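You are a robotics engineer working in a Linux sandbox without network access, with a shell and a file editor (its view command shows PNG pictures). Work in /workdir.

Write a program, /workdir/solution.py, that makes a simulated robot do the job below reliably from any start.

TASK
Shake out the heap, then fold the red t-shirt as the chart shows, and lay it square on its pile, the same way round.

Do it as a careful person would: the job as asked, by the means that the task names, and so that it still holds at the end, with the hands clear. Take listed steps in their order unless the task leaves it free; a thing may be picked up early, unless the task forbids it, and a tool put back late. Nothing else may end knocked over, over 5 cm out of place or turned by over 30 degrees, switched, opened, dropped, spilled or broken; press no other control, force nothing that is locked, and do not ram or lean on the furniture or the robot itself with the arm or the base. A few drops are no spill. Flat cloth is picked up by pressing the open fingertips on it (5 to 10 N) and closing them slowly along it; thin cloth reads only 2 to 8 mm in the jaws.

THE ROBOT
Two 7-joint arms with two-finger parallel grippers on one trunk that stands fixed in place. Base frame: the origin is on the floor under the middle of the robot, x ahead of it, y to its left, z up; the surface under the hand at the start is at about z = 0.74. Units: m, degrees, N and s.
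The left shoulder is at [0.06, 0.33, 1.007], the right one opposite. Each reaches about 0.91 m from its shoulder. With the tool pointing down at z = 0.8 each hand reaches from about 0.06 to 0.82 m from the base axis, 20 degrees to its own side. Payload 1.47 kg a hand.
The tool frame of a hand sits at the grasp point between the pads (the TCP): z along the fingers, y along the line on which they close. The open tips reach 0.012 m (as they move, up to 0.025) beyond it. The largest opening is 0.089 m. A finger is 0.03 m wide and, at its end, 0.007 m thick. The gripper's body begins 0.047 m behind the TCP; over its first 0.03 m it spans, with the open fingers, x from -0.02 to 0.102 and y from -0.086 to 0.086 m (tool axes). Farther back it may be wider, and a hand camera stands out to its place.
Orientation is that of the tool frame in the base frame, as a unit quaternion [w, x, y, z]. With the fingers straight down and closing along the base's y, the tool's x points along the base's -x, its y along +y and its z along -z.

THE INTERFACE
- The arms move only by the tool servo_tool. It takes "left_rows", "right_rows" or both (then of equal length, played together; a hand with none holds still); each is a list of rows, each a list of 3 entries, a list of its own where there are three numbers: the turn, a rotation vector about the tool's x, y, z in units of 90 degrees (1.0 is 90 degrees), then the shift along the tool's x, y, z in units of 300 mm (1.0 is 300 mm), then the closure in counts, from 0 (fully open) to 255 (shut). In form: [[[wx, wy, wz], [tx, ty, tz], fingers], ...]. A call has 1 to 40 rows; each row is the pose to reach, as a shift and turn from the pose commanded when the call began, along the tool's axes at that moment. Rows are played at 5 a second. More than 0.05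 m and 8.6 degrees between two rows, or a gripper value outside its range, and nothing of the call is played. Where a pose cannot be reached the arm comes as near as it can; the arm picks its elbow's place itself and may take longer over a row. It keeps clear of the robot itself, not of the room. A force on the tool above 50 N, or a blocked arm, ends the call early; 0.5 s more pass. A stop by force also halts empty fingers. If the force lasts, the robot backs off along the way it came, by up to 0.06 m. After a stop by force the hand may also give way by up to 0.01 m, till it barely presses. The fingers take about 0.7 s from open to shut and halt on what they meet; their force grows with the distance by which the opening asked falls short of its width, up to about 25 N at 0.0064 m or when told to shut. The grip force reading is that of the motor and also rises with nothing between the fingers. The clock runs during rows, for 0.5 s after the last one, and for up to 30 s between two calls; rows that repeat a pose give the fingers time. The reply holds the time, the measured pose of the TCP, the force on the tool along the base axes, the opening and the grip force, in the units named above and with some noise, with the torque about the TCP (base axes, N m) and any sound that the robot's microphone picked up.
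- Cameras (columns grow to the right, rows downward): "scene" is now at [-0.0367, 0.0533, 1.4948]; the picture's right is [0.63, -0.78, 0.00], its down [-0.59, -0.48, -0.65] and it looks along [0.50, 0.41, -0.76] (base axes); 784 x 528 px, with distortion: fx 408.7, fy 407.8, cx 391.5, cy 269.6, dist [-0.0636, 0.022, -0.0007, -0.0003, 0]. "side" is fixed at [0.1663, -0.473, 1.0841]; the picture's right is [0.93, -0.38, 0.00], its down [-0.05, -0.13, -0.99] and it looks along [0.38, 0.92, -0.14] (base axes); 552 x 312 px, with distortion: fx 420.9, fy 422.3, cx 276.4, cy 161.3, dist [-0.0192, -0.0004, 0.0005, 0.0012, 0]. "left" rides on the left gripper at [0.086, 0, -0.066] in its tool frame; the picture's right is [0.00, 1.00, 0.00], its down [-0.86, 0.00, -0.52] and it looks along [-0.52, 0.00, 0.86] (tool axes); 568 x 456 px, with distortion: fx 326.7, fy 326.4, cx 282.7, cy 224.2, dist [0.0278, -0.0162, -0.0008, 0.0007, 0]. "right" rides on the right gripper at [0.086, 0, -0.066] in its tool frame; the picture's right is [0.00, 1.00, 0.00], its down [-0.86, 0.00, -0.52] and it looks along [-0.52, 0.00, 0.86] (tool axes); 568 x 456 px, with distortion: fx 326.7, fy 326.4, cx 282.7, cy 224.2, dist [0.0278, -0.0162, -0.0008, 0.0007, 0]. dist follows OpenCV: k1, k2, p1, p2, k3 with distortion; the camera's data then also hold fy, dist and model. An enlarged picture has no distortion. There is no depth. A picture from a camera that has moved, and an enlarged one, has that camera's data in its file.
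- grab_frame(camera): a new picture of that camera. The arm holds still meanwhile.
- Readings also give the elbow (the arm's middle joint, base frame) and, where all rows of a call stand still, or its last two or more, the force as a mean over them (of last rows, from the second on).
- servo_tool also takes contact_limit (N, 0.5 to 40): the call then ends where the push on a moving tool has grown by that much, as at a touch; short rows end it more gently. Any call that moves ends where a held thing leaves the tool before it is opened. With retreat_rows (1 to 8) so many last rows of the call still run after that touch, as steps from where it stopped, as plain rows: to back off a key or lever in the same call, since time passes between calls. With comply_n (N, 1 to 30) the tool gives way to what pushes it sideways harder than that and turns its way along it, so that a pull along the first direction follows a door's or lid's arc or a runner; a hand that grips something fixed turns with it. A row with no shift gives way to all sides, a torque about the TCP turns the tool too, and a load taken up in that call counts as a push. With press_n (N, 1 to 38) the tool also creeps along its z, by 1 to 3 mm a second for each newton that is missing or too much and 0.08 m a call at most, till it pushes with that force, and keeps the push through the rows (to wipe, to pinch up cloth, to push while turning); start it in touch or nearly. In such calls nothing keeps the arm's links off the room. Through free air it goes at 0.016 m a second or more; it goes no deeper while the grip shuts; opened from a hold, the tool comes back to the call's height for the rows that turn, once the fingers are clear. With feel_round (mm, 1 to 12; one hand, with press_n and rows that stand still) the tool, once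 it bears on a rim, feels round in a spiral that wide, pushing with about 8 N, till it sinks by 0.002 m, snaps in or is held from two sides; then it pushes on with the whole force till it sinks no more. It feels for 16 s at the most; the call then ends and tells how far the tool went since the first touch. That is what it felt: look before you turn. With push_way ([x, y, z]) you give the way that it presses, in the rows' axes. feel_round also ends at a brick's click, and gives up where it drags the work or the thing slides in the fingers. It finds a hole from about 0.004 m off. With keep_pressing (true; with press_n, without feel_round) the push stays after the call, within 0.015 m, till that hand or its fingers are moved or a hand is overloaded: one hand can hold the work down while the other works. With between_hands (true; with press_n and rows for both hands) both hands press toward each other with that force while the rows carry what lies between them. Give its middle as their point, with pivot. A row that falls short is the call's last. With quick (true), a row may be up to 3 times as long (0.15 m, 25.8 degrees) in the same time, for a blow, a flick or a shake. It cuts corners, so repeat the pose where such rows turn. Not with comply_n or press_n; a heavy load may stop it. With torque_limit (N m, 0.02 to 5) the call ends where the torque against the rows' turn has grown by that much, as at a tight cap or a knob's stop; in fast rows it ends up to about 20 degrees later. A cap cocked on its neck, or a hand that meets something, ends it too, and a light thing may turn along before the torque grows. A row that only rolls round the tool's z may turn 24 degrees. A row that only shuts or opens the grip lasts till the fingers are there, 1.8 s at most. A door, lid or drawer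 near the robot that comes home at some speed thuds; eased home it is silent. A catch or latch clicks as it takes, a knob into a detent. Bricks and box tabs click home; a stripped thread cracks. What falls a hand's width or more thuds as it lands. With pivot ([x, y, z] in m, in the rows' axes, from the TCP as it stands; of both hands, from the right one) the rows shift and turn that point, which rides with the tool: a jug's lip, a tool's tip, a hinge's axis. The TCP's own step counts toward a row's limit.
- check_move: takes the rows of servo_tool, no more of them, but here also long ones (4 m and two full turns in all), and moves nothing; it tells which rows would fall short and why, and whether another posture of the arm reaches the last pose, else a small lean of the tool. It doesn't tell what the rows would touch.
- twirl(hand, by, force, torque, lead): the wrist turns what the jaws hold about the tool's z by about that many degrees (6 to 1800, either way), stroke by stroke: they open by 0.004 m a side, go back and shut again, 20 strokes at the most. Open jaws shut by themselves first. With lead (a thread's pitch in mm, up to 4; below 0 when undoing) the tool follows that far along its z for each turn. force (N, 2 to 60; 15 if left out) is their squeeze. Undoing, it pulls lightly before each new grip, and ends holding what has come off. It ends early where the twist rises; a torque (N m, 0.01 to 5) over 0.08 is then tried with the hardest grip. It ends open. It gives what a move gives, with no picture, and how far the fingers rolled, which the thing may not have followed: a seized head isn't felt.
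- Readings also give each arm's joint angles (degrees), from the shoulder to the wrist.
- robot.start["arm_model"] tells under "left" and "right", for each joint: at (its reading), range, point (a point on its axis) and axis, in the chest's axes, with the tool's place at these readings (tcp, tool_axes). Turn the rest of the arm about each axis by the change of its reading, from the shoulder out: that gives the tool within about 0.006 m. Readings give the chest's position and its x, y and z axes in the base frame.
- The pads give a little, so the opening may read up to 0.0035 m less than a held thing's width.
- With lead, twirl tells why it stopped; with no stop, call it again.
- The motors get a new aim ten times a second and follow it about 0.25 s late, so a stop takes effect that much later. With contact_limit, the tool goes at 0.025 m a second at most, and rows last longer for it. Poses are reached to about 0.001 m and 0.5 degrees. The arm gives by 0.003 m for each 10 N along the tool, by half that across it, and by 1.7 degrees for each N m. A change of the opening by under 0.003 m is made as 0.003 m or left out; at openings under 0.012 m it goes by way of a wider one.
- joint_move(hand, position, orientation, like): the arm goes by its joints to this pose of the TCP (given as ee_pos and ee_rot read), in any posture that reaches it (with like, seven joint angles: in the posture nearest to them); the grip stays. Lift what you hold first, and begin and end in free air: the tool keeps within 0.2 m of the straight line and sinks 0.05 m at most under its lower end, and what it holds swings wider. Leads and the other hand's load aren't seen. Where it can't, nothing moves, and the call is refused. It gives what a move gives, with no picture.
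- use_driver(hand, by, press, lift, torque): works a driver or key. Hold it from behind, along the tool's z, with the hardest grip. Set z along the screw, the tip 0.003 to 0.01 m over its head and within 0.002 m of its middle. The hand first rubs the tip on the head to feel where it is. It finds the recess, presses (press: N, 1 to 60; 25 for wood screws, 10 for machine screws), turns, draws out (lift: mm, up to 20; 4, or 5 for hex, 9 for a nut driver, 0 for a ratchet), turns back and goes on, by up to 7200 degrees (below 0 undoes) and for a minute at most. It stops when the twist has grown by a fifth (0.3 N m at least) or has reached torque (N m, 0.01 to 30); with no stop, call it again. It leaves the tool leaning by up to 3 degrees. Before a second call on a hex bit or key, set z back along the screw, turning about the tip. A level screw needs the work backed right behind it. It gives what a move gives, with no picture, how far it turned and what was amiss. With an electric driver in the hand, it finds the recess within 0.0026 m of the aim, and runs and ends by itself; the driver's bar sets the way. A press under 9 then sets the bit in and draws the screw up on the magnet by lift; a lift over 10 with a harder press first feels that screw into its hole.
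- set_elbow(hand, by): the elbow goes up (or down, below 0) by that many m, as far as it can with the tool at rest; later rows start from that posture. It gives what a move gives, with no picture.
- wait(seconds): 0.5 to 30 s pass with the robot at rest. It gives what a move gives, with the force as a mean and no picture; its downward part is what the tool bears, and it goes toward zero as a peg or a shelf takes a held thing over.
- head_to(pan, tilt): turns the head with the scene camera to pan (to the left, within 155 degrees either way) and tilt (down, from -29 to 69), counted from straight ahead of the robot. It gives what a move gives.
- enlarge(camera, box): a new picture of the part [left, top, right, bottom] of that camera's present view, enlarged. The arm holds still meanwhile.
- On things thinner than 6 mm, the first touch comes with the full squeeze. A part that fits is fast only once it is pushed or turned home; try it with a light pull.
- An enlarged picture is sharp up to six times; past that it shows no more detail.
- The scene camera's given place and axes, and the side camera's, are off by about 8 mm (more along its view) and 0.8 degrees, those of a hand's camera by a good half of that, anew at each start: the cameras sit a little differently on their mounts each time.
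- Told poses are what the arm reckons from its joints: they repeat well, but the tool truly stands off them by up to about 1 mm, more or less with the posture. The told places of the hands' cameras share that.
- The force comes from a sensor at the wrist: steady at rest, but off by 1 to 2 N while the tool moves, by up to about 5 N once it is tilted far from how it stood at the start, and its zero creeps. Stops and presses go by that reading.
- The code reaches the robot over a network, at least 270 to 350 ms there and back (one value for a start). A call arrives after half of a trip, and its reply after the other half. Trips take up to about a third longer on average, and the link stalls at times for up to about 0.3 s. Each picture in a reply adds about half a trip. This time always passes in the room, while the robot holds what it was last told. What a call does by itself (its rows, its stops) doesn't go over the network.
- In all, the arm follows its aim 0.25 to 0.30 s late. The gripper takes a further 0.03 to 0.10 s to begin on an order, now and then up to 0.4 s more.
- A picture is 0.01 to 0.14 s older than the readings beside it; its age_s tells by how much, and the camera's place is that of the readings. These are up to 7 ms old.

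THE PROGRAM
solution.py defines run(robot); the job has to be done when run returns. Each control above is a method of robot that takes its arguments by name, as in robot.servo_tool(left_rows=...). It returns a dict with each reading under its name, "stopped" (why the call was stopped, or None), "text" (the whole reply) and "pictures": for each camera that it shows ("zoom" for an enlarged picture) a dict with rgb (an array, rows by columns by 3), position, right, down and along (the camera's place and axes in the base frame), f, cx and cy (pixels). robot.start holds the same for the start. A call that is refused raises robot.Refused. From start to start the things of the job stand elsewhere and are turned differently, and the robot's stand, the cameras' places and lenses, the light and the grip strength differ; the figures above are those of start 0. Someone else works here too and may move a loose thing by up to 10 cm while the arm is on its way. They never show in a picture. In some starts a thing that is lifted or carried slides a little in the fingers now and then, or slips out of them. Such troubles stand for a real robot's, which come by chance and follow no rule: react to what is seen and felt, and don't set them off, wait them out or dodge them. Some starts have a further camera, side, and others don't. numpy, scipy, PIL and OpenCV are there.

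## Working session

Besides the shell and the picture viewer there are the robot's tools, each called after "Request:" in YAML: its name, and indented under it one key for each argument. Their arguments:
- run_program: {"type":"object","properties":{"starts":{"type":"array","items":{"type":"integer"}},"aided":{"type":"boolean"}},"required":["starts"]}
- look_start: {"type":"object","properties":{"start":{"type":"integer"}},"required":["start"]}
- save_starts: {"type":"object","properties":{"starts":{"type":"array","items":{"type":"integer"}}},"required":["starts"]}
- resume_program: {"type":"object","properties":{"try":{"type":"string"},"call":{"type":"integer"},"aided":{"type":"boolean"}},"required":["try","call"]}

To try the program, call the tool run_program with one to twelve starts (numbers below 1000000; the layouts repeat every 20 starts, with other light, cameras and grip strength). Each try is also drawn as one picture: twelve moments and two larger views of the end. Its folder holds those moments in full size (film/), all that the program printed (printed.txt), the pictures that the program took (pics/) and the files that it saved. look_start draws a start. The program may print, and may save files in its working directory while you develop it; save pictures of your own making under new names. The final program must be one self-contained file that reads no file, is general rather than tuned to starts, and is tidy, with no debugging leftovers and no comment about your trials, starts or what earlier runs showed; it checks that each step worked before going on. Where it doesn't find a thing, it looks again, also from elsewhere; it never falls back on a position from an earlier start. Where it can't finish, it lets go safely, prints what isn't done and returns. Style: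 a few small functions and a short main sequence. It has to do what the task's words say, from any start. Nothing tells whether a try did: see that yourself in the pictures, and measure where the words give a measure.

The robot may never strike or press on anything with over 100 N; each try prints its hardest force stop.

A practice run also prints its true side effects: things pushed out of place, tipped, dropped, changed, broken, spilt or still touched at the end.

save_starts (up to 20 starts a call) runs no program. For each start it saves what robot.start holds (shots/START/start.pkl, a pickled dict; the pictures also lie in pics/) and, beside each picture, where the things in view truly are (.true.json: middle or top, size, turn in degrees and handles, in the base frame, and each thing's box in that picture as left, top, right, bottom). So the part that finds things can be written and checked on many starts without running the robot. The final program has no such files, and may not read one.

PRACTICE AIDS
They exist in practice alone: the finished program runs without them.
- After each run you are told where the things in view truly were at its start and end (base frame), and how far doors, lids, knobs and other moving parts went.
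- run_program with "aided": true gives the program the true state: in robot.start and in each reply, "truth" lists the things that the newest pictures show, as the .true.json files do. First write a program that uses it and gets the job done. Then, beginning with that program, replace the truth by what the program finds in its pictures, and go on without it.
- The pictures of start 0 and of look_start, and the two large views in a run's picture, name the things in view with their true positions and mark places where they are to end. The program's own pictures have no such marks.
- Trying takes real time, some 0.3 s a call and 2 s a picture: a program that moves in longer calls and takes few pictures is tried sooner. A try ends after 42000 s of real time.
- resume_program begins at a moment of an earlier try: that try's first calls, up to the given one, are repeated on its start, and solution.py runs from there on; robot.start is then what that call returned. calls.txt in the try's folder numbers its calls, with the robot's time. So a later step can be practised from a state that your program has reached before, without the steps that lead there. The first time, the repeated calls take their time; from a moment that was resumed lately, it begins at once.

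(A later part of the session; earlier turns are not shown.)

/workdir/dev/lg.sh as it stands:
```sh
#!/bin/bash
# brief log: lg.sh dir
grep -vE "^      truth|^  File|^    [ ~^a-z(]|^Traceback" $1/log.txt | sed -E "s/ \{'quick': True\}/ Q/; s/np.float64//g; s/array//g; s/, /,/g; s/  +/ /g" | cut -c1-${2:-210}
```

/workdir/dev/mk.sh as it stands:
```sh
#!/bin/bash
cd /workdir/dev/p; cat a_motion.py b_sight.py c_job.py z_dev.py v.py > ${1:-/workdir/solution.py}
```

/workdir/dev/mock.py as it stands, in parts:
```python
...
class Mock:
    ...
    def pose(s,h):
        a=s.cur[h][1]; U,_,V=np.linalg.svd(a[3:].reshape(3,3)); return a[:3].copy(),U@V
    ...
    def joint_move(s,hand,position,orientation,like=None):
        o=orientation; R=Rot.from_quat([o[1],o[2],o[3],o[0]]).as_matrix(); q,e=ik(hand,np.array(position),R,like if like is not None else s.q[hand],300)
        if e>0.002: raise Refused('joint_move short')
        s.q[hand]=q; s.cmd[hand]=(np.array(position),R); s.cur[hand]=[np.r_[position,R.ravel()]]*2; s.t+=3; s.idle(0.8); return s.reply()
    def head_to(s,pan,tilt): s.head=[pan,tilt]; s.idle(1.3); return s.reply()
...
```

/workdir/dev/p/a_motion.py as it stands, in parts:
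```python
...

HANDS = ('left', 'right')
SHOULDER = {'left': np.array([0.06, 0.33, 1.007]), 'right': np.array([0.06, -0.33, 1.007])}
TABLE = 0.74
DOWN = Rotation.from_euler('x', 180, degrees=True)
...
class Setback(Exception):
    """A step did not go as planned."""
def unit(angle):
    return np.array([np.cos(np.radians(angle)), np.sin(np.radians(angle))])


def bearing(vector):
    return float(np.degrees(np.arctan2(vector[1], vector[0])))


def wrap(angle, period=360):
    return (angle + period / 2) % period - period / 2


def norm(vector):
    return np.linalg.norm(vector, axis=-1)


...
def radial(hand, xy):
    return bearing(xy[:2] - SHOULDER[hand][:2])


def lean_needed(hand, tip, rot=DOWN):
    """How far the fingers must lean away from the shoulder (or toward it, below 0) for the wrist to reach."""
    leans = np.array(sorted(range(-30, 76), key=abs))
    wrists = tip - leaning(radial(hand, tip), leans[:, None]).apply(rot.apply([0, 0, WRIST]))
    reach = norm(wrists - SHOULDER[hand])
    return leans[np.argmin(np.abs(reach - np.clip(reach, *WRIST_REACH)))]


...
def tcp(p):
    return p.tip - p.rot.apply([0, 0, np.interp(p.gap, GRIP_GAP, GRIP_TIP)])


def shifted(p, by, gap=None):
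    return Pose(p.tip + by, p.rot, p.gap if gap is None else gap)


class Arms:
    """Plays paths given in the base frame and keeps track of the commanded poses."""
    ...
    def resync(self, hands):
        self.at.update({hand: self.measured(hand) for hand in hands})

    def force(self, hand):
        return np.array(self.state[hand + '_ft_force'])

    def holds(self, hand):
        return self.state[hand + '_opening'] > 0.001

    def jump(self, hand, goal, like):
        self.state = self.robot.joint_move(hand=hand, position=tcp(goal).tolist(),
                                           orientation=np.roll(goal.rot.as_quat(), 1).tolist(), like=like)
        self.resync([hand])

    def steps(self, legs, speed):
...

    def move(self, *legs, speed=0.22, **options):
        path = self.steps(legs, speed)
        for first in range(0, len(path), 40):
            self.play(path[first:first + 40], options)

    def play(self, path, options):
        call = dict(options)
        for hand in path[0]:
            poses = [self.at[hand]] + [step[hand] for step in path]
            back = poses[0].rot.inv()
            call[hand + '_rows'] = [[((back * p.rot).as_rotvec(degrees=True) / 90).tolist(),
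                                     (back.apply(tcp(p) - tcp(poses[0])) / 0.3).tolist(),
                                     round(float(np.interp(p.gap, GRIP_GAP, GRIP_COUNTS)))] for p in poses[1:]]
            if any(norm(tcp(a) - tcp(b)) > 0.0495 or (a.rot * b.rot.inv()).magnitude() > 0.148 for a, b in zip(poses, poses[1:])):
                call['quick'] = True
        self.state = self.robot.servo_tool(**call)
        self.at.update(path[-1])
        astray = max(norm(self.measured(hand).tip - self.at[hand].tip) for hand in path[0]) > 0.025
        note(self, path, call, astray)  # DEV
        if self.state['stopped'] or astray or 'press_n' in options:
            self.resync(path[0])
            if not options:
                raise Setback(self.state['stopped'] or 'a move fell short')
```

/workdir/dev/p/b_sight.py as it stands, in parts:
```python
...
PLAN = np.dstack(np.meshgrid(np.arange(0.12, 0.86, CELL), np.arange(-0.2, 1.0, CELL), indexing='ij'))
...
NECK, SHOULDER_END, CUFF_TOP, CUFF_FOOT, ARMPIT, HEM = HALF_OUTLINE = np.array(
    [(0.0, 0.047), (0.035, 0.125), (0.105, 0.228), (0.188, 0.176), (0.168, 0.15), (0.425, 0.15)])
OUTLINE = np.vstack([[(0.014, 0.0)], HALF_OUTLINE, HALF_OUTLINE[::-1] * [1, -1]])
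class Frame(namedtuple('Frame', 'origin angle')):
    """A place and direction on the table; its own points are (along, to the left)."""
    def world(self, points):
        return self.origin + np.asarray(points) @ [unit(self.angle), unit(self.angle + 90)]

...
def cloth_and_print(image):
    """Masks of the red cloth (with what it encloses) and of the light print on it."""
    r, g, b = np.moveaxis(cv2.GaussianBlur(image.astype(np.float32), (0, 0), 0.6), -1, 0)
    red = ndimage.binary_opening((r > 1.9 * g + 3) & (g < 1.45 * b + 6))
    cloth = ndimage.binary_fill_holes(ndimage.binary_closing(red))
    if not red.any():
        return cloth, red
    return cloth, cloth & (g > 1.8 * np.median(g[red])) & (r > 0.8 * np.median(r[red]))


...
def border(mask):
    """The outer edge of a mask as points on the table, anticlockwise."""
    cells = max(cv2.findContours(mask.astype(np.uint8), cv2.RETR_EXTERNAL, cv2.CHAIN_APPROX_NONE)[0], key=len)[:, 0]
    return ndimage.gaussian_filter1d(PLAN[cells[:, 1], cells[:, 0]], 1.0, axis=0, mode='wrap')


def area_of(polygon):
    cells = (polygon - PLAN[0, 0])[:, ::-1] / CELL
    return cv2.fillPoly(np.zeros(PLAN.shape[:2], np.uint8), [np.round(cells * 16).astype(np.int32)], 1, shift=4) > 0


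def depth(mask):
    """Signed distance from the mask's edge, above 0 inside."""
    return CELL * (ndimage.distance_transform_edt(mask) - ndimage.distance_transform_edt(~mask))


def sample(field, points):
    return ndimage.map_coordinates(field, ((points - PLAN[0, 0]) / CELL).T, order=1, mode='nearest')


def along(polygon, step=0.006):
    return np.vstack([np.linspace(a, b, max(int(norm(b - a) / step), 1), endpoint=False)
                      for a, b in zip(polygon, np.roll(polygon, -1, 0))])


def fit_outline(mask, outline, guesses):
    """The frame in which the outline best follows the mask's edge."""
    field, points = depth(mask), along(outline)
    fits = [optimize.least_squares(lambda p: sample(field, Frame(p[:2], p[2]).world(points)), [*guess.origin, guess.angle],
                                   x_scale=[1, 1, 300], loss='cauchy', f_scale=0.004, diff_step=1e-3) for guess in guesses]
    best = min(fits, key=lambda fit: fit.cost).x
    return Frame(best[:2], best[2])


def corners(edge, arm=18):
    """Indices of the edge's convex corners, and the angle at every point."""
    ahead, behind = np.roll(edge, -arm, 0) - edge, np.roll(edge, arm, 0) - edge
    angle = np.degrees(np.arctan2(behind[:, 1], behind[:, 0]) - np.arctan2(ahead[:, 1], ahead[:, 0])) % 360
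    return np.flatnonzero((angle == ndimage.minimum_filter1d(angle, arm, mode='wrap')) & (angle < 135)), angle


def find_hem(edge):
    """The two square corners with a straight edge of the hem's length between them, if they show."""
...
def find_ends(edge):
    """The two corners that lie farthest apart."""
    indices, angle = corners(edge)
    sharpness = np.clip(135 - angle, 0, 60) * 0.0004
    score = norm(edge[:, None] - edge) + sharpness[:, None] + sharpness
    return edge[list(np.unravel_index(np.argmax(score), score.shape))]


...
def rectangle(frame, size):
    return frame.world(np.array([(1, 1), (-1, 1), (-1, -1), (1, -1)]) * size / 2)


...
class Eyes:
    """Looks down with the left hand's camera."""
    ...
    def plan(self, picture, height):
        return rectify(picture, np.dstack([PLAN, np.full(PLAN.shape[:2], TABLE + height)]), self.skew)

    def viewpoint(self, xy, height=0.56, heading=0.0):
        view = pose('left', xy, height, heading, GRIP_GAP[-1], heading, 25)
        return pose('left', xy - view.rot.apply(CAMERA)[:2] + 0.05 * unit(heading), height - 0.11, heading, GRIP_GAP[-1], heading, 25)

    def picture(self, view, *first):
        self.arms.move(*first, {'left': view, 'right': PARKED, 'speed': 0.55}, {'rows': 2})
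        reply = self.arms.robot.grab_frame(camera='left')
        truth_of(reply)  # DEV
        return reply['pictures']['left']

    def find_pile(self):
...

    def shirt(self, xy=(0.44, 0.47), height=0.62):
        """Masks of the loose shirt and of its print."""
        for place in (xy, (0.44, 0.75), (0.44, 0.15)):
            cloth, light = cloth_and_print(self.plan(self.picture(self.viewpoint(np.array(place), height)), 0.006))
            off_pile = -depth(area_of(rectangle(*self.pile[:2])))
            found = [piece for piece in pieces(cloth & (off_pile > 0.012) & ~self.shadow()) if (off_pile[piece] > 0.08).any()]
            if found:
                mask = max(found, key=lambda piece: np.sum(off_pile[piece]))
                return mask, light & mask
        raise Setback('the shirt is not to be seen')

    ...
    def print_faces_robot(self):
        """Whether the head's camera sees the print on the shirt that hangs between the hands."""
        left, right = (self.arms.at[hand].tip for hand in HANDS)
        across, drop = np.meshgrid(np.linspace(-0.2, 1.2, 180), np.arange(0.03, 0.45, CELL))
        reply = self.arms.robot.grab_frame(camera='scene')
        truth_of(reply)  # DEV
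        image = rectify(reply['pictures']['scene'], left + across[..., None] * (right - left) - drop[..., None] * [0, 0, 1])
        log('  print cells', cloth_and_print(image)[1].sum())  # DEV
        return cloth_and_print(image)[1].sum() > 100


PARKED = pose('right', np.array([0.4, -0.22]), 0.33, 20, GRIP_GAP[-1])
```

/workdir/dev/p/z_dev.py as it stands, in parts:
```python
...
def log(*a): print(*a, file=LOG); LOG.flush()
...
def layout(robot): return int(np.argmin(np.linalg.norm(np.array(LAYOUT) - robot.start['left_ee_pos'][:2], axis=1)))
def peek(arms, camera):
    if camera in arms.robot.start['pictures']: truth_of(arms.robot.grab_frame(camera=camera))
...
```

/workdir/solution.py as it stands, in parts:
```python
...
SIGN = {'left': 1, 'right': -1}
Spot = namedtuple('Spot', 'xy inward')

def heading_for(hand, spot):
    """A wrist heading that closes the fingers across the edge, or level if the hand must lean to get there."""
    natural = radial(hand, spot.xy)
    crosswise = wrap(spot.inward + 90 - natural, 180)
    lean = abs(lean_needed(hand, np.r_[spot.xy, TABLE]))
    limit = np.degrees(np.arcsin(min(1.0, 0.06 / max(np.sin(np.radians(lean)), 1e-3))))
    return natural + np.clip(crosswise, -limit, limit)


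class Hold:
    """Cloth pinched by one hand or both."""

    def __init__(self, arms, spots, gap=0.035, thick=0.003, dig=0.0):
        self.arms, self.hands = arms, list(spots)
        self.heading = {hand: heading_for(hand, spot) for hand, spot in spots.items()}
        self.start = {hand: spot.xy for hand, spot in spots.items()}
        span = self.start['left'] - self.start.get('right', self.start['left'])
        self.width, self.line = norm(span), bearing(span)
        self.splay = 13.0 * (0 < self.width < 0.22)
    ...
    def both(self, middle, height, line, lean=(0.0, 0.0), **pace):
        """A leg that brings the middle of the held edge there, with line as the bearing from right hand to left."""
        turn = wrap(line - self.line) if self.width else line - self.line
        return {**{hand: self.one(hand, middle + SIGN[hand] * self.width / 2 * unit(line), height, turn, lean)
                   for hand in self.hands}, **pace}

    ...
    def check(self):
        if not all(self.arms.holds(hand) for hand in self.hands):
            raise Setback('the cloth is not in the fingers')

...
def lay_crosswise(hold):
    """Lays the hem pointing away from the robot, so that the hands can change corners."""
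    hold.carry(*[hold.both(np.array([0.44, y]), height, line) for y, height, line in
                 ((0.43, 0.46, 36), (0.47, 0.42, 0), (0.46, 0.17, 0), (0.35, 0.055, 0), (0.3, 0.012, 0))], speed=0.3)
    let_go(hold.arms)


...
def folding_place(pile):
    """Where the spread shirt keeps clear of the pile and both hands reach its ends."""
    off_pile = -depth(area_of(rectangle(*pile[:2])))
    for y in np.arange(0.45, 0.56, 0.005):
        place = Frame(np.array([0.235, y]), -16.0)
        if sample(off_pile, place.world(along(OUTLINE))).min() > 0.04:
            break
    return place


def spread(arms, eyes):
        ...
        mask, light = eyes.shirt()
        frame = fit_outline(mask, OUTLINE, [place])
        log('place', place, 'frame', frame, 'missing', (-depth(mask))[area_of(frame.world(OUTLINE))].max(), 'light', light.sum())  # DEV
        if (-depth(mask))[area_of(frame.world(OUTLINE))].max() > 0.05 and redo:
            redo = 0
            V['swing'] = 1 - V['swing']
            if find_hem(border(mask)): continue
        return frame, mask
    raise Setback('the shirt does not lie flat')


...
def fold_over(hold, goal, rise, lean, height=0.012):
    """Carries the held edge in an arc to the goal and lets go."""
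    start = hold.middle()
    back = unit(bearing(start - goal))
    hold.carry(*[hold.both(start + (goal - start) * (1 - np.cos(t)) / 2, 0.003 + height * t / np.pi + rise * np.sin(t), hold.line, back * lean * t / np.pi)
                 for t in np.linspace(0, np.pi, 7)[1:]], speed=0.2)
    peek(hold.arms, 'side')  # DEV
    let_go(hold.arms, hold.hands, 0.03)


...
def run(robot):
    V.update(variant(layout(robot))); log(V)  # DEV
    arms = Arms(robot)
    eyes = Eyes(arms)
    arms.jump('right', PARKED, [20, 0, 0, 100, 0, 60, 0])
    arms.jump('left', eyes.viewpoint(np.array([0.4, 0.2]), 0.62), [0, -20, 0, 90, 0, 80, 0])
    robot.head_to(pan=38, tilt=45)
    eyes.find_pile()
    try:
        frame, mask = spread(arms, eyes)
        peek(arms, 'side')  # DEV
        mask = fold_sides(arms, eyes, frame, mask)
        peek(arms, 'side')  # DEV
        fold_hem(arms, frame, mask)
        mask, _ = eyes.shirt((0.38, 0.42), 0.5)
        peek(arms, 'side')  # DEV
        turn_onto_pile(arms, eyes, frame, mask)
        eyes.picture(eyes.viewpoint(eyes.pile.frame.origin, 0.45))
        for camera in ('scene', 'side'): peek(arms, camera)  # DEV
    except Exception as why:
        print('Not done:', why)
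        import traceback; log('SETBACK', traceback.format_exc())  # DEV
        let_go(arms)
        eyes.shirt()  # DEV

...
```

```bash
cd /workdir/dev && mkdir -p old && cp -r p old/p1 && python3 - <<'E'
import re
a=open('p/a_motion.py').read()
a=a.replace("""        if self.state['stopped'] or astray or 'press_n' in options:
            self.resync(path[0])
            if not options:
                raise Setback(self.state['stopped'] or 'a move fell short')
""","""        self.resync([hand for hand in path[0] if self.state['stopped'] or astray or self.at[hand].tip[2] > TABLE + 0.1])
        if self.state['stopped'] or astray:
            raise Setback(self.state['stopped'] or 'a move fell short')
""")
a=a.replace("def move(self, *legs, speed=0.22, **options):","def move(self, *legs, speed=0.22):").replace("self.play(path[first:first + 40], options)","self.play(path[first:first + 40])")
a=a.replace("def play(self, path, options):\n        call = dict(options)","def play(self, path):\n        call = {}")
a=a.replace("""    def jump(self, hand, goal, like):
        self.state = self.robot.joint_move(hand=hand, position=tcp(goal).tolist(),
                                           orientation=np.roll(goal.rot.as_quat(), 1).tolist(), like=like)
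        self.resync([hand])
""","""    def jump(self, hand, goal):
        \"\"\"Goes to the goal by the joints, ending with the elbow up.\"\"\"
        self.state = self.robot.joint_move(hand=hand, position=tcp(goal).tolist(), orientation=np.roll(goal.rot.as_quat(), 1).tolist(),
                                           like=[-20 * SIGN[hand], -20, 0, 100, 0, 80, 0])
        self.resync([hand])
        log('  jump', hand, self.state['time'], np.round(self.state[hand + '_joint angles']))  # DEV

    def raise_elbows(self):
        for hand in HANDS:
            if abs(self.state[hand + '_joint angles'][2]) > 30:
                try:
                    self.jump(hand, self.at[hand])
                except self.robot.Refused as why:
                    log('  jump refused', str(why)[:200])  # DEV
                    pass
""")
a=a.replace("HANDS = ('left', 'right')\n","HANDS = ('left', 'right')\nSIGN = {'left': 1, 'right': -1}\n")
open('p/a_motion.py','w').write(a)
b=open('p/b_sight.py').read()
b=b.replace("""    if not red.any():
        return cloth, red
    return cloth, cloth & (g > 1.8 * np.median(g[red])) & (r > 0.8 * np.median(r[red]))
""","""    return cloth, cloth & (g > 0.6 * r) & (b > 0.6 * r)
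""").replace(".sum() > 100",".sum() > 200")
b=b.replace('''def fit_outline(mask, outline, guesses):
    """The frame in which the outline best follows the mask's edge."""
    field, points = depth(mask), along(outline)
    fits = [optimize.least_squares(lambda p: sample(field, Frame(p[:2], p[2]).world(points)), [*guess.origin, guess.angle],
                                   x_scale=[1, 1, 300], loss='cauchy', f_scale=0.004, diff_step=1e-3) for guess in guesses]
    best = min(fits, key=lambda fit: fit.cost).x
    return Frame(best[:2], best[2])
''','''def fit_outline(mask, points, guess):
    """The frame in which these points of the outline best follow the mask's edge."""
    field = depth(mask)
    best = optimize.least_squares(lambda p: sample(field, Frame(p[:2], p[2]).world(points)), [*guess.origin, guess.angle],
                                  x_scale=[1, 1, 300], loss='cauchy', f_scale=0.004, diff_step=1e-3).x
    return Frame(best[:2], best[2])


def edge_from(mask, frame, point, way):
    """Where the cloth ends when going that way from the point, all in the frame's own terms."""
    ray = point + np.arange(0, 0.5, 0.001)[:, None] * unit(way)
    inside = ray[sample(mask * 1.0, frame.world(ray)) > 0.5]
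    if not len(inside):
        raise Setback('the shirt is not where it was laid')
    return inside[-1]
''')
b=b.replace("""                return mask, light & mask
""","""                self.arms.raise_elbows()
                return mask
""").replace("cloth, light = cloth_and_print(self.plan(self.picture(self.viewpoint(np.array(place), height)), 0.006))","cloth = cloth_and_print(self.plan(self.picture(self.viewpoint(np.array(place), height)), level))[0]").replace('height=0.62):\n        """Masks of the loose shirt and of its print."""','height=0.62, level=0.005):\n        """The mask of the loose shirt."""')
open('p/b_sight.py','w').write(b)
E
cat > p/c_job.py <<'E'


# ---------------------------------------------------------------- handling cloth

# A point on the cloth's edge, and the bearing from there into the cloth.
Spot = namedtuple('Spot', 'xy inward')
# The fingers' opening, how far in the inner one lands, the cloth's thickness there, and the lean toward the cloth.
Pinch = namedtuple('Pinch', 'gap depth thick tilt')


def heading_for(hand, spot):
    """A wrist heading that closes the fingers across the edge, or level if the hand must lean to get there."""
    natural = radial(hand, spot.xy)
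    crosswise = wrap(spot.inward + 90 - natural, 180)
    lean = abs(lean_needed(hand, np.r_[spot.xy, TABLE]))
    limit = np.degrees(np.arcsin(min(1.0, 0.06 / max(np.sin(np.radians(lean)), 1e-3))))
    return natural + np.clip(crosswise, -limit, limit)


class Hold:
    """Cloth pinched by one hand or both."""

    def __init__(self, arms, spots, pinch):
        self.arms, self.hands = arms, list(spots)
        self.heading = {hand: heading_for(hand, spot) for hand, spot in spots.items()}
        self.width, self.line = self.span([spot.xy for spot in spots.values()])
        self.splay = 13.0 * (0 < self.width < 0.22)
        self.take(spots, pinch)
        missed = {hand: spot for hand, spot in spots.items() if not arms.holds(hand)}
        if missed:
            log('MISSED', list(missed), pinch)  # DEV
            self.take(missed, pinch._replace(gap=pinch.gap + 0.01, depth=pinch.depth + 0.014))
        self.width = self.span([arms.at[hand].tip[:2] for hand in self.hands])[0]
        self.check()

    @staticmethod
    def span(points):
        return norm(points[0] - points[-1]), bearing(points[0] - points[-1])

    def one(self, hand, xy, height, turn=0.0, lean=(0.0, 0.0), gap=0.0):
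        lean = np.asarray(lean) - SIGN[hand] * self.splay * unit(self.line + turn)
        return pose(hand, xy, height, self.heading[hand] + turn, gap, bearing(lean), norm(lean))

    def both(self, middle, height, line, lean=(0.0, 0.0), **pace):
        """A leg that brings the middle of the held edge there, with line as the bearing from right hand to left."""
        return {**{hand: self.one(hand, middle + SIGN[hand] * self.width / 2 * unit(line), height, wrap(line - self.line), lean)
                   for hand in self.hands}, **pace}

    def middle(self):
        return np.mean([self.arms.at[hand].tip[:2] for hand in self.hands], 0)

    def take(self, spots, pinch):
        """Presses the open fingertips on the edge and slides the outer finger up to the inner one."""
        arms = self.arms

        def leg(level, **pace):
            return {**{hand: self.one(hand, spot.xy + (pinch.depth - pinch.gap / 2) * unit(spot.inward), height, 0,
                                      pinch.tilt * unit(spot.inward), pinch.gap)
                       for (hand, spot), height in zip(spots.items(), level)}, **pace}

        level = np.full(len(spots), pinch.thick)
        arms.move(leg(level + 0.13, speed=0.5), leg(level + 0.04), leg(level + 0.014, rows=2), {'rows': 1})
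        arms.resync(spots)
        free = np.array([arms.force(hand)[2] for hand in spots])
        for _ in range(4):
            arms.move(leg(level, rows=2))
            push = [arms.force(hand)[2] for hand in spots] - free
            level += np.clip((push - 8) / 3000, -0.0025, 0.006)
            if push.min() > 1.5:
                break
        shut = {}
        for hand, pressed in leg(level).items():
            closing = pressed.rot.apply([0, 1, 0])
            shut[hand] = shifted(pressed, closing * (closing[:2] @ unit(spots[hand].inward)) * pinch.gap / 2, 0.0)
        arms.move(leg(level), {**shut, 'rows': 3})

    def check(self):
        if not all(self.arms.holds(hand) for hand in self.hands):
            raise Setback('the cloth is not in the fingers')

    def carry(self, *legs, speed=0.22):
        self.arms.move(*legs, speed=speed)
        self.check()


def let_go(arms, hands=HANDS, gap=0.03, sweep=(0.0, 0.0)):
    """Opens the fingers, sweeps the held edge out flat, and rises."""
    def leg(by, back=0.0, **pace):
        now = {hand: arms.at[hand] for hand in hands}
        return {**{hand: shifted(p, by + p.rot.apply([0, 0, -back]) + [0, 0, gap / 2 * abs(p.rot.as_matrix()[2, 1])], gap)
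                   for hand, p in now.items()}, **pace}

    up = max(0.02, TABLE + 0.11 - min(arms.at[hand].tip[2] for hand in hands))
    arms.move(leg(np.zeros(3), rows=2), {'rows': 1}, leg(np.r_[sweep, 0], speed=0.08), leg(np.r_[sweep, 0.01], 0.035), leg(np.r_[sweep, up], 0.035))


def assign(spots, way=65):
    """Gives two spots to the hands: to the left one that which lies farther that way."""
    return dict(zip(HANDS, sorted(spots, key=lambda spot: -spot.xy @ unit(way))))


# ---------------------------------------------------------------- shaking out and spreading

SHAKING_PLACE = np.array([0.42, 0.4])


def lift_and_shake(hold, line, height, widest):
    """Lifts the cloth clear, draws it out between the hands and shakes it."""
    arms = hold.arms
    hold.carry(hold.both(hold.middle(), 0.12, hold.line),
               hold.both((hold.middle() + SHAKING_PLACE) / 2, 0.3, hold.line + wrap(line - hold.line) / 3),
               hold.both(SHAKING_PLACE, height, line), speed=0.33)
    hold.splay = 0.0
    while hold.width < widest:
        hold.width = min(widest, hold.width + np.clip(0.35 - hold.width, 0.03, 0.07))
        hold.carry(hold.both(SHAKING_PLACE, height, line))
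        if (arms.force('right') - arms.force('left'))[:2] @ unit(line) > 2.6:
            hold.width -= 0.025
            break
    high, low = hold.both(SHAKING_PLACE, height, line), hold.both(SHAKING_PLACE + 0.02 * unit(line - 90), height - 0.08, line)
    hold.carry(high, *[low, high] * 3, {'rows': 2}, speed=0.7)


def shake_by_ends(arms, mask):
    """Shakes the shirt by its two farthest ends and lays it so that the part that hung lowest lies open."""
    spots = [Spot(end, bearing(PLAN[mask & (norm(PLAN - end) < 0.04)].mean(0) - end)) for end in find_ends(border(mask))]
    hold = Hold(arms, assign(spots), Pinch(*V['cuff'], 0.004, 0))
    lift_and_shake(hold, 78, 0.46, 0.46)
    track = Frame(np.array([0.29, 0.48]), -12)
    hold.carry(*[hold.both(track.world((s, 0)), height, 78) for s, height in ((0.0, 0.36), (0.0, 0.3), (0.17, 0.14), (0.29, 0.03))], speed=0.3)
    let_go(arms, gap=0.05)


def hem_spots(hem):
    frame = Frame(hem[0], bearing(hem[1] - hem[0]))
    return [Spot(frame.world((s, 0.002)), frame.angle + 90) for s in (0.02, norm(hem[1] - hem[0]) - 0.02)]


def lay_crosswise(hold):
    """Lays the hem pointing away from the robot, so that the hands can change corners."""
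    path = (((0.46, 0.4), 0.4, 35, 30), ((0.46, 0.42), 0.28, 5, 45), ((0.45, 0.44), 0.16, 0, 45), ((0.44, 0.35), 0.055, 0, 35), ((0.44, 0.3), 0.01, 0, 18))
    hold.carry(*[{**hold.both(np.array(xy), height, line), 'right': hold.both(np.array(xy), height, line, (0, lean))['right']}
                 for xy, height, line, lean in path], speed=0.3)
    let_go(hold.arms)


def lay_flat(hold, place):
    """Lets the collar touch down at the place and lays the shirt away from the robot."""
    def leg(s, height):
        return hold.both(place.world((s, 0)), height, place.angle + 90)

    hold.carry(leg(-0.01, 0.45), {'rows': 2}, leg(-0.01, 0.4), leg(0.2, 0.19), leg(0.35, 0.045), leg(0.425 - V['hem'][1], 0.0065), speed=0.25)
    let_go(hold.arms, sweep=V['hem_sweep'] * unit(place.angle))


def smooth_sleeves(arms, frame):
    """Strokes outward just over each sleeve, which turns back what has flopped onto it."""
    for hand in HANDS[::-1]:
        gap, low = V['plough'][hand == 'right']
        if not low: continue  # DEV
        start, end = frame.world(np.array([(0.09, 0.075), (0.14, 0.205)]) * [1, SIGN[hand]])

        def leg(xy, height, **pace):
            return {hand: pose(hand, xy, height, radial(hand, start), gap), **pace}

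        arms.move(leg(start, 0.13, speed=0.5), leg(start, 0.04), leg(start, 0.015, rows=2), {'rows': 1})
        arms.resync([hand])
        arms.move(leg(start, low, rows=2), leg((start + end) / 2, low, speed=0.1))  # DEV
        arms.move(leg(end, low, speed=0.1), leg(end, 0.13), {'right': PARKED, 'speed': 0.5})


def folding_place(pile):
    """Where the spread shirt keeps clear of the pile and both hands reach its ends."""
    off_pile = -depth(area_of(rectangle(*pile[:2])))
    for y in np.arange(0.45, 0.56, 0.005):
        place = Frame(np.array([0.235, y]), -16.0)
        if sample(off_pile, place.world(along(OUTLINE))).min() > 0.05:
            break
    return place


def spread(arms, eyes):
    """Shakes the shirt out till it lies flat and face down; gives its frame and mask."""
    swap = False
    for _ in range(6):
        mask = eyes.shirt()
        hem = find_hem(border(mask))
        try:
            if hem is None:
                log('STEP ends')  # DEV
                shake_by_ends(arms, mask)
                continue
            log('STEP hem, swap', swap)  # DEV
            hold = Hold(arms, assign(hem_spots(hem), 180 if swap else 65), Pinch(*V['hem'], 0.003, V['hem_tilt']))
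            place = folding_place(eyes.pile)
            lift_and_shake(hold, place.angle + 90, 0.52, 0.26)
            swap = eyes.print_faces_robot()
            if swap:
                lay_crosswise(hold)
                continue
            lay_flat(hold, place)
        except Setback as why:
            log('SETBACK', why)  # DEV
            swap = False
            let_go(arms)
            continue
        log('STEP laid')  # DEV
        mask = eyes.shirt()
        frame = fit_outline(mask, along(OUTLINE), place)
        log('place', place, 'frame', frame, 'missing', (-depth(mask))[area_of(frame.world(OUTLINE))].max())  # DEV
        peek(arms, 'side')  # DEV
        smooth_sleeves(arms, frame)
        log('STEP smoothed')  # DEV
        mask = eyes.shirt()
        peek(arms, 'side')  # DEV
        return fit_outline(mask, along(OUTLINE), frame), mask
    raise Setback('the shirt does not lie flat')


# ---------------------------------------------------------------- folding

HALF_WIDTH = 0.085


def fold_over(hold, goal, rise, height, lean, sweep):
    """Carries the held edge in an arc to the goal and lets go."""
    start = hold.middle()
    onward = unit(bearing(goal - start))
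    hold.carry(*[hold.both(start + (goal - start) * (1 - np.cos(t)) / 2, 0.003 + (height - 0.003) * t / np.pi + rise * np.sin(t), hold.line,
                           -onward * lean * t / np.pi) for t in np.linspace(0, np.pi, 7)[1:]], speed=0.2)
    let_go(hold.arms, hold.hands, sweep=sweep * onward)


def fold_in(arms, frame, edge, to):
    """Folds the point on the shirt's edge over the nearer side line, to where its mirror image (to) belongs."""
    side, pinch = np.sign(edge[1]), Pinch(*V['side'], 0.003, 0)
    hold = Hold(arms, {'left': Spot(frame.world(edge), frame.angle - 90 * side)}, pinch)
    flap = max(abs(to[1]) - pinch.depth - HALF_WIDTH - V['short'], 0.025)
    log('fold_in', edge, to, 'flap', flap)  # DEV
    fold_over(hold, frame.world((to[0], side * (HALF_WIDTH - flap))), 0.01 + V['arc'] * flap, *V['side_drop'])


def widths(mask, frame):  # DEV
    own = frame.own(PLAN[mask])  # DEV
    for k in (1, -1): log('   widths', k, [round(1000 * float((own[np.abs(own[:, 0] - s) < 0.003, 1] * k).max(initial=0))) for s in np.arange(0.03, 0.43, 0.03)], 'ends', own[:, 0].min().round(3), own[:, 0].max().round(3))  # DEV


def fold_sides(arms, eyes, frame, mask):
    for side in (1, -1):
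        log('STEP side', side, frame)  # DEV
        length = edge_from(mask, frame, (0.3, 0.1 * side), 0)[0]
        cuff = edge_from(mask, frame, (0.118, 0.0), 90 * side)
        if abs(cuff[1]) > HALF_WIDTH + 0.025:
            fold_in(arms, frame, cuff, cuff + [V['shift'], 0])
            mask = eyes.shirt()
        own = frame.own(border(mask))
        corner = own[np.argmax(own @ [1, side])]
        fold_in(arms, frame, edge_from(mask, frame, (corner[0] - 0.017, 0.0), 90 * side), (length - 0.017, HEM[1]))
        mask = eyes.shirt()
        if side > 0:
            frame = fit_outline(mask, [point for point in along(OUTLINE) if point[1] < 0.06], frame)
        widths(mask, frame)  # DEV
    return frame, mask


def end_spots(mask, frame, end):
    """Spots near the two corners of the folded shirt's far (end 1) or near (end -1) edge."""
    own = frame.own(PLAN[mask])
    last = own[own[:, 0] * end > (own[:, 0] * end).max() - 0.07]
    right, left = np.percentile(last[:, 1], [1, 99])
    way = 90 - 90 * end
    spots = {hand: Spot(frame.world(edge_from(mask, frame, (0.1, out), way)), frame.angle + way + 180)
             for hand, out in zip(HANDS, (left - 0.025, right + 0.025))}
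    log('spots', [frame.own(s.xy) for s in spots.values()])  # DEV
    return spots


def fold_hem(arms, frame, mask):
    pinch = Pinch(*V['strip'], 0.005, 0)
    hold = Hold(arms, end_spots(mask, frame, 1), pinch)
    fold_over(hold, frame.world((V['hem_at'] + pinch.depth, 0.0)), V['rise'], *V['strip_drop'])


def turn_onto_pile(arms, pile, frame, mask):
    end = V['end']
    own = frame.own(PLAN[mask])
    hold = Hold(arms, end_spots(mask, frame, end), Pinch(*V['packet']))
    start, centre = hold.middle(), (own.min(0) + own.max(0)) / 2
    held, half = frame.own(start) - centre, np.ptp(own[:, 0]) / 2
    hang, inward = half + abs(held[0]), -end * unit(frame.angle)
    height, lean, sweep = V['packet_drop']
    log('packet', own.min(0), own.max(0), 'held', held, 'hang', hang)  # DEV

    def leg(s, height, lean=0.0):
        return hold.both(pile.frame.world((end * s, held[1])), pile.height + height, pile.frame.angle + hold.line - frame.angle, end * lean * unit(pile.frame.angle))

    hold.carry(hold.both(start + 0.015 * inward, 0.07, hold.line), hold.both(start + 0.08 * inward, 0.19, hold.line),
               hold.both(start + 0.1 * inward, 0.31, hold.line), leg(half + 0.01, hang + 0.05), {'rows': 2})
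    for camera in ('scene', 'side'): peek(arms, camera)  # DEV
    hold.carry(leg(half + 0.01, hang), leg(half - 0.42 * hang, 0.75 * hang, lean / 3), leg(half - 0.8 * hang, 0.35 * hang, lean * 2 / 3),
               leg(half - hang, height, lean), speed=0.16)
    peek(arms, 'side')  # DEV
    let_go(arms, gap=0.04, sweep=-end * sweep * unit(pile.frame.angle))


def run(robot):
    V.update(variant(layout(robot))); log(V)  # DEV
    arms = Arms(robot)
    eyes = Eyes(arms)
    try:
        arms.jump('right', PARKED)
        arms.jump('left', eyes.viewpoint(np.array([0.4, 0.2]), 0.62))
        robot.head_to(pan=38, tilt=45)
        eyes.find_pile()
        frame, mask = spread(arms, eyes)
        frame, mask = fold_sides(arms, eyes, frame, mask)
        peek(arms, 'side')  # DEV
        log('STEP hem fold')  # DEV
        fold_hem(arms, frame, mask)
        mask = eyes.shirt((0.38, 0.42), 0.5, 0.01)
        peek(arms, 'side')  # DEV
        log('STEP turn')  # DEV
        turn_onto_pile(arms, eyes.pile, frame, mask)
        log('STEP end')  # DEV
        eyes.picture(eyes.viewpoint(eyes.pile.frame.origin, 0.45))
        for camera in ('scene', 'side'): peek(arms, camera)  # DEV
    except Exception as why:
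        print('Not done:', str(why)[:100])
        import traceback; log('SETBACK', traceback.format_exc())  # DEV
        try:  # DEV
            let_go(arms)
            eyes.shirt()  # DEV
        except Exception: pass  # DEV
E
cat > p/v.py <<'E'
V = dict(cuff=(0.035, 0.036), hem=(0.024, 0.026), hem_tilt=0, hem_sweep=0.035, plough=((0.045, 0.0065), (0.045, 0.0065)),
         side=(0.024, 0.025), short=0.005, arc=0.5, shift=0.01, side_drop=(0.011, 0, 0.0), strip=(0.032, 0.033), hem_at=0.018, rise=0.14, strip_drop=(0.016, 0, 0.03),
         end=-1, packet=(0.048, 0.044, 0.004, 8), packet_drop=(0.016, 0, 0.04))
O, C = 0.045, 0.0
def variant(k):
    return {
     0: dict(),
     1: dict(hem=(0.02, 0.022), hem_sweep=0, plough=((C, 0.0065), (C, 0.0065)), side_drop=(0.011, 0, 0.02), packet_drop=(0.012, 35, 0.0)),
     2: dict(hem_sweep=0, plough=((O, 0.0085), (C, 0.0085)), shift=0.0, strip_drop=(0.016, 0, 0), packet=(0.04, 0.036, 0.006, 0), packet_drop=(0.014, 0, 0.0)),
     5: dict(hem=(0.03, 0.02), hem_tilt=8, plough=((O, 0.005), (C, 0.005)), side=(0.02, 0.02), side_drop=(0.008, 25, 0), end=1, packet=(0.045, 0.035, 0.006, 12), packet_drop=(0.016, 0, 0.035)),
     7: dict(hem=(0.024, 0.017), hem_sweep=0, plough=((C, 0.005), (O, 0.005)), arc=0.8, strip=(0.026, 0.027), packet=(0.04, 0.036, 0.004, 8), packet_drop=(0.02, 0, 0.04)),
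     9: dict(hem=(0.03, 0.034), plough=((0.03, 0.0065), (0.03, 0.0065)), shift=0.02, side_drop=(0.011, 0, 0.02), strip_drop=(0.012, 25, 0), hem_at=0.008, packet_drop=(0.012, 25, 0.0)),
     11: dict(cuff=(0.03, 0.032), plough=((0, 0), (0, 0)), side=(0.024, 0.018), end=1, packet=(0.04, 0.03, 0.006, 20), packet_drop=(0.012, 22, 0.0)),
     14: dict(hem=(0.02, 0.022), plough=((C, 0.0085), (O, 0.0085)), arc=0.8, short=0.0, rise=0.1, hem_at=0.008, packet=(0.055, 0.05, 0.006, 0)),
     3: dict(hem=(0.026, 0.028), side_drop=(0.008, 25, 0), strip=(0.026, 0.027), packet_drop=(0.012, 35, 0.0)),
     4: dict(plough=((C, 0.0065), (C, 0.0065)), side_drop=(0.011, 0, 0.02), end=1, packet=(0.045, 0.04, 0.008, 0), packet_drop=(0.014, 0, 0.04)),
     13: dict(plough=((0.06, 0.0065), (0.06, 0.0065)), short=0.012, packet=(0.04, 0.03, 0.003, 10)),
     8: dict(hem=(0.02, 0.022), shift=0.0, arc=0.8, strip_drop=(0.02, 0, 0.03), packet=(0.04, 0.036, 0.006, 0)),
    }.get(k, {})
E
sed -i '/^V = dict/d' p/z_dev.py; ./mk.sh; cd /workdir; (python3 dev/mock.py 0,200,0 > /tmp/m0.txt 2>&1 &) ; python3 dev/mock.py 1,201,0 > /tmp/m1.txt 2>&1; sleep 5; tail -n 12 /tmp/m0.txt /tmp/m1.txt | cut -c1-250; grep -hE "STEP|SETBACK|MISSED|Error|widths|packet" /tmp/m/0_200_0/log.txt /tmp/m/1_201_0/log.txt | cut -c1-200
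```

```text
==> /tmp/m0.txt <==

==> /tmp/m1.txt <==
  MOCK 47.4 right hand would fall short: row 8 by 0.070 at [0.511 0.524 0.891] q [62. 94. -0. 14. -0. -2.  3.]
  MOCK 51.1 right hand would fall short: row 1 by 0.099 at [0.511 0.524 0.768] q [ 62. 103.   0.  14.   0.  -8.   3.]
  MOCK 52.4 right hand would fall short: row 1 by 0.102 at [0.511 0.524 0.76 ] q [ 62. 104.   0.  14.   0.  -9.   3.]
  MOCK 53.6 right hand would fall short: row 1 by 0.102 at [0.511 0.524 0.76 ] q [ 62. 104.   0.  14.   0.  -9.   3.]
  MOCK 55.3 right hand would fall short: row 1 by 0.086 at [0.519 0.52  0.818] q [ 62. 100.   5.  14.   0.  -6.  -3.]
Not done: the shirt is not where it was laid
trial 1 201 0 {'edges_mm': [310.0, -117.0, -185.0, 285.0], 'top': 0.782, 'neck': [-0.313, 0.211], 'chest_z': 0.759, 'maxf': 5, 't': 98, 'busy': 55} real 54
{'cuff': (0.035, 0.036), 'hem': (0.024, 0.026), 'hem_tilt': 0, 'hem_sweep': 0.035, 'plough': ((0.045, 0.0065), (0.045, 0.0065)), 'side': (0.024, 0.025), 'short': 0.005, 'arc': 0.5, 'shift': 0.01, 'sid
STEP hem, swap False
STEP laid
STEP smoothed
STEP side 1 Frame(origin=array([0.264, 0.48 ]), angle=np.float64(-16.345514324806985))
   widths 1 [66, 73, 72, 69, 68, 66, 65, 64, 62, 61, 57, 53, 44, 28] ends 0.011 0.425
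   widths -1 [112, 167, 218, 220, 203, 159, 157, 148, 139, 128, 118, 107, 43, 0] ends 0.011 0.425
STEP side -1 Frame(origin=array([0.301, 0.48 ]), angle=np.float64(-12.535408159924284))
{'cuff': (0.035, 0.036), 'hem': (0.02, 0.022), 'hem_tilt': 0, 'hem_sweep': 0, 'plough': ((0.0, 0.0065), (0.0, 0.0065)), 'side': (0.024, 0.025), 'short': 0.005, 'arc': 0.5, 'shift': 0.01, 'side_drop': 
STEP hem, swap False
STEP hem, swap True
STEP laid
STEP smoothed
STEP side 1 Frame(origin=array([0.255, 0.499]), angle=np.float64(-22.060874395989938))
SETBACK Traceback (most recent call last):
```

```bash
cd /workdir; sleep 45; cat /tmp/m0.txt | cut -c1-200 | tail -5; head -3 /tmp/m1.txt | cut -c1-200; dev/lg.sh /tmp/m/1_201_0 150 | sed -n 5,40p | cut -c1-170
```

```text
  MOCK 47.4 right hand would fall short: row 8 by 0.070 at [0.511 0.524 0.891] q [62. 94. -0. 14. -0. -2.  3.]
  MOCK 51.1 right hand would fall short: row 1 by 0.099 at [0.511 0.524 0.768] q [ 62. 103.   0.  14.   0.  -8.   3.]
  MOCK 52.4 right hand would fall short: row 1 by 0.102 at [0.511 0.524 0.76 ] q [ 62. 104.   0.  14.   0.  -9.   3.]
 t12.9 r1 n7 Q |l [0.396 0.055 1.185] e0 F[0.8,-0.2,-0.3] o0.089 q[30,-18,-2,104,21,82,-61] |r [ 0.4 -0.22 1.07] e0 F[0.2,0.5,0.2] o0.089 q[19,-23,-1,
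 t16.2 r1 n10 Q |l [0.403 0.072 1.185] e0 F[0.6,-0.3,0.0] o0.089 q[31,-8,19,91,-22,96,89] |r [ 0.4 -0.22 1.07] e0 F[-0.1,-0.2,-0.2] o0.089 q[19,-23,-1
pile Pile(frame=Frame(origin=([0.397,0.061]),angle=(14.743941307067871)),size=([0.243,0.199]),height=(0.04637562386185978)) skew [0.004 0.001]
 t18.7 r1 n6 Q |l [0.45 0.47 1.255] e0 F[0.4,0.1,-0.8] o0.089 q[25,-30,-31,98,-13,83,-7] |r [ 0.4 -0.22 1.07] e0 F[0.1,-0.4,0.4] o0.089 q[19,-23,-1,12
 jump left 23.1 [-16. -24. -7. 98. 7. 82. -22.]
 hem misfit 0.34 (([0.298,0.674]),([0.221,0.396]))
STEP hem,swap False
 t26.4 r3 n13 Q |l [0.306 0.651 0.757] e0 F[0.6,0.2,-0.1] o0.0201 q[-47,8,-5,143,1,29,21] |r [0.24 0.412 0.76 ] e0 F[-0.4,0.4,0.6] o0.0201 q[73,59,5,6
 t27.7 r4 n2 |l [0.306 0.651 0.743] e0 F[0.1,0.6,0.0] o0.0201 q[-48,10,-4,143,2,27,21] |r [0.24 0.412 0.746] e0 F[0.1,-0.5,1.9] o0.0201 q[74,61,4,62,-
 t28.9 r5 n2 |l [0.306 0.651 0.741] e0 F[0.2,0.5,4.8] o0.0201 q[-48,11,-4,143,2,26,21] |r [0.24 0.412 0.744] e0 F[0.2,-0.4,6.2] o0.0201 q[74,61,4,62,-
 t30.6 r6 n4 |l [0.316 0.648 0.739] e0 F[0.2,-0.2,7.8] o0.004 q[-48,12,-3,142,1,26,22] |r [0.249 0.409 0.743] e0 F[0.4,-0.0,9.0] o0.004 q[74,61,3,62,-
 t33.5 r8 n10 Q |l [0.454 0.52 1.259] e1 F[-0.5,-1.4,-0.3] o0.004 q[-31,12,8,45,-2,122,49] |r [0.385 0.281 1.267] e1 F[-0.5,1.1,-0.3] o0.004 q[63,18,-
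 t34.5 r9 n1 |l [0.456 0.525 1.261] e1 F[-1.1,-5.4,-0.1] o0.004 q[-30,14,6,42,-2,124,49] |r [0.384 0.275 1.269] e1 F[1.9,5.8,0.2] o0.004 q[62,18,-1,58
 t37.2 r11 n9 Q |l [0.452 0.513 1.26 ] e0 F[-0.3,0.2,0.8] o0.004 q[-26,11,1,47,0,122,49] |r [0.388 0.287 1.268] e0 F[0.0,-0.5,0.2] o0.004 q[62,19,0,58
 print cells 777
 t41.9 r15 n17 Q |l [0.557 0.3 0.75 ] e1 F[-0.0,-0.0,0.2] o0.004 q[-2,23,6,122,-4,35,6] |r [0.323 0.3 0.753] e1 F[-0.3,0.4,-0.1] o0.004 q[59,44,8,93,4
 t44.5 r19 n9 |l [0.557 0.3 0.885] e0 F[-0.2,0.0,-0.5] o0.0299 q[0,9,3,116,-1,55,4] |r [0.323 0.289 0.89 ] e0 F[-0.5,0.2,0.7] o0.0299 q[59,30,8,92,6,4
 t46.8 r22 n7 Q |l [0.45 0.47 1.255] e0 F[0.1,0.1,-0.7] o0.089 q[-10,-24,-11,98,4,82,-20] |r [ 0.4 -0.22 1.071] e1 F[-0.3,0.1,-0.7] o0.089 q[32,-24,-1
 hem misfit 1.86 (([0.528,0.569]),([0.295,0.366]))
STEP hem,swap True
 t50.9 r24 n14 Q |l [0.319 0.369 0.757] e0 F[0.3,0.3,0.3] o0.0201 q[-13,-17,6,171,4,26,30] |r [0.522 0.546 0.768] e0 F[-0.2,0.1,0.4] o0.0201 q[62,103,
 t52.2 r26 n2 |l [0.319 0.368 0.743] e0 F[0.4,0.0,-0.1] o0.0201 q[-12,-13,5,171,3,22,31] |r [0.522 0.546 0.754] e0 F[0.3,0.2,5.3] o0.0201 q[62,104,0,1
 t53.4 r28 n2 |l [0.319 0.368 0.741] e0 F[0.1,-0.0,5.2] o0.0201 q[-12,-12,4,171,2,21,31] |r [0.522 0.546 0.753] e0 F[0.0,0.1,8.5] o0.0201 q[62,104,0,1
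 t55.1 r29 n4 |l [0.326 0.361 0.74 ] e0 F[-0.1,-0.4,8.5] o0.006 q[-10,-10,4,170,2,20,33] |r [0.53 0.541 0.753] e0 F[-0.6,0.3,8.8] o0.012 q[61,104,12,1
 t59.4 r35 n17 Q |l [0.457 0.531 1.26 ] e0 F[-0.2,0.6,-0.3] o0.006 q[-19,16,-13,40,4,124,-135] |r [0.383 0.269 1.268] e1 F[0.1,-0.5,0.3] o0.012 q[69,1
 t62.0 r37 n9 Q |l [0.458 0.531 1.26 ] e0 F[0.5,-0.1,-0.5] o0.006 q[-25,16,-2,40,1,124,-133] |r [0.382 0.269 1.269] e1 F[-0.8,-0.1,-0.3] o0.012 q[63,1
 print cells 0
 t67.7 r42 n22 Q |l [0.66 0.49 0.747] e0 F[0.4,-0.4,-0.6] o0.006 q[-18,43,4,89,-4,48,-119] |r [0.584 0.228 0.751] e1 F[-0.2,-0.4,-0.4] o0.012 q[47,61,
 t70.4 r45 n9 |l [0.66 0.49 0.885] e0 F[-1.1,-0.0,0.6] o0.0299 q[-16,32,2,82,-1,66,-120] |r [0.578 0.22 0.89 ] e0 F[0.5,-0.3,0.0] o0.0299 q[47,48,0,60
STEP laid
 t72.8 r46 n8 Q |l [0.45 0.47 1.255] e0 F[0.1,-0.1,-0.3] o0.089 q[-25,-23,-1,98,10,82,-25] |r [ 0.4 -0.22 1.071] e1 F[0.3,0.3,0.1] o0.089 q[23,-24,-4,
place Frame(origin=([0.235,0.47 ]),angle=-16.0) frame Frame(origin=([0.247,0.489]),angle=(-18.791509413275826)) missing 0.21497906874856446
 t77.2 r49 n13 Q |r [0.308 0.389 0.758] e0 F[0.0,0.5,-0.5] o0.0 q[68,60,4,61,-5,43,2]
 t79.5 r51 n7 |r [0.311 0.32 0.747] e0 F[0.3,-0.4,-0.5] o0.0 q[68,58,2,62,-2,58,-1]
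 t82.9 r53 n13 Q |r [ 0.4 -0.219 1.07 ] e1 F[0.2,-0.2,-0.4] o0.089 q[37,-24,-15,121,-6,83,4]
 t85.8 r53 n10 Q |l [0.356 0.531 0.755] e0 F[0.2,-0.0,0.2] o0.0 q[-35,2,1,152,0,26,0]
```

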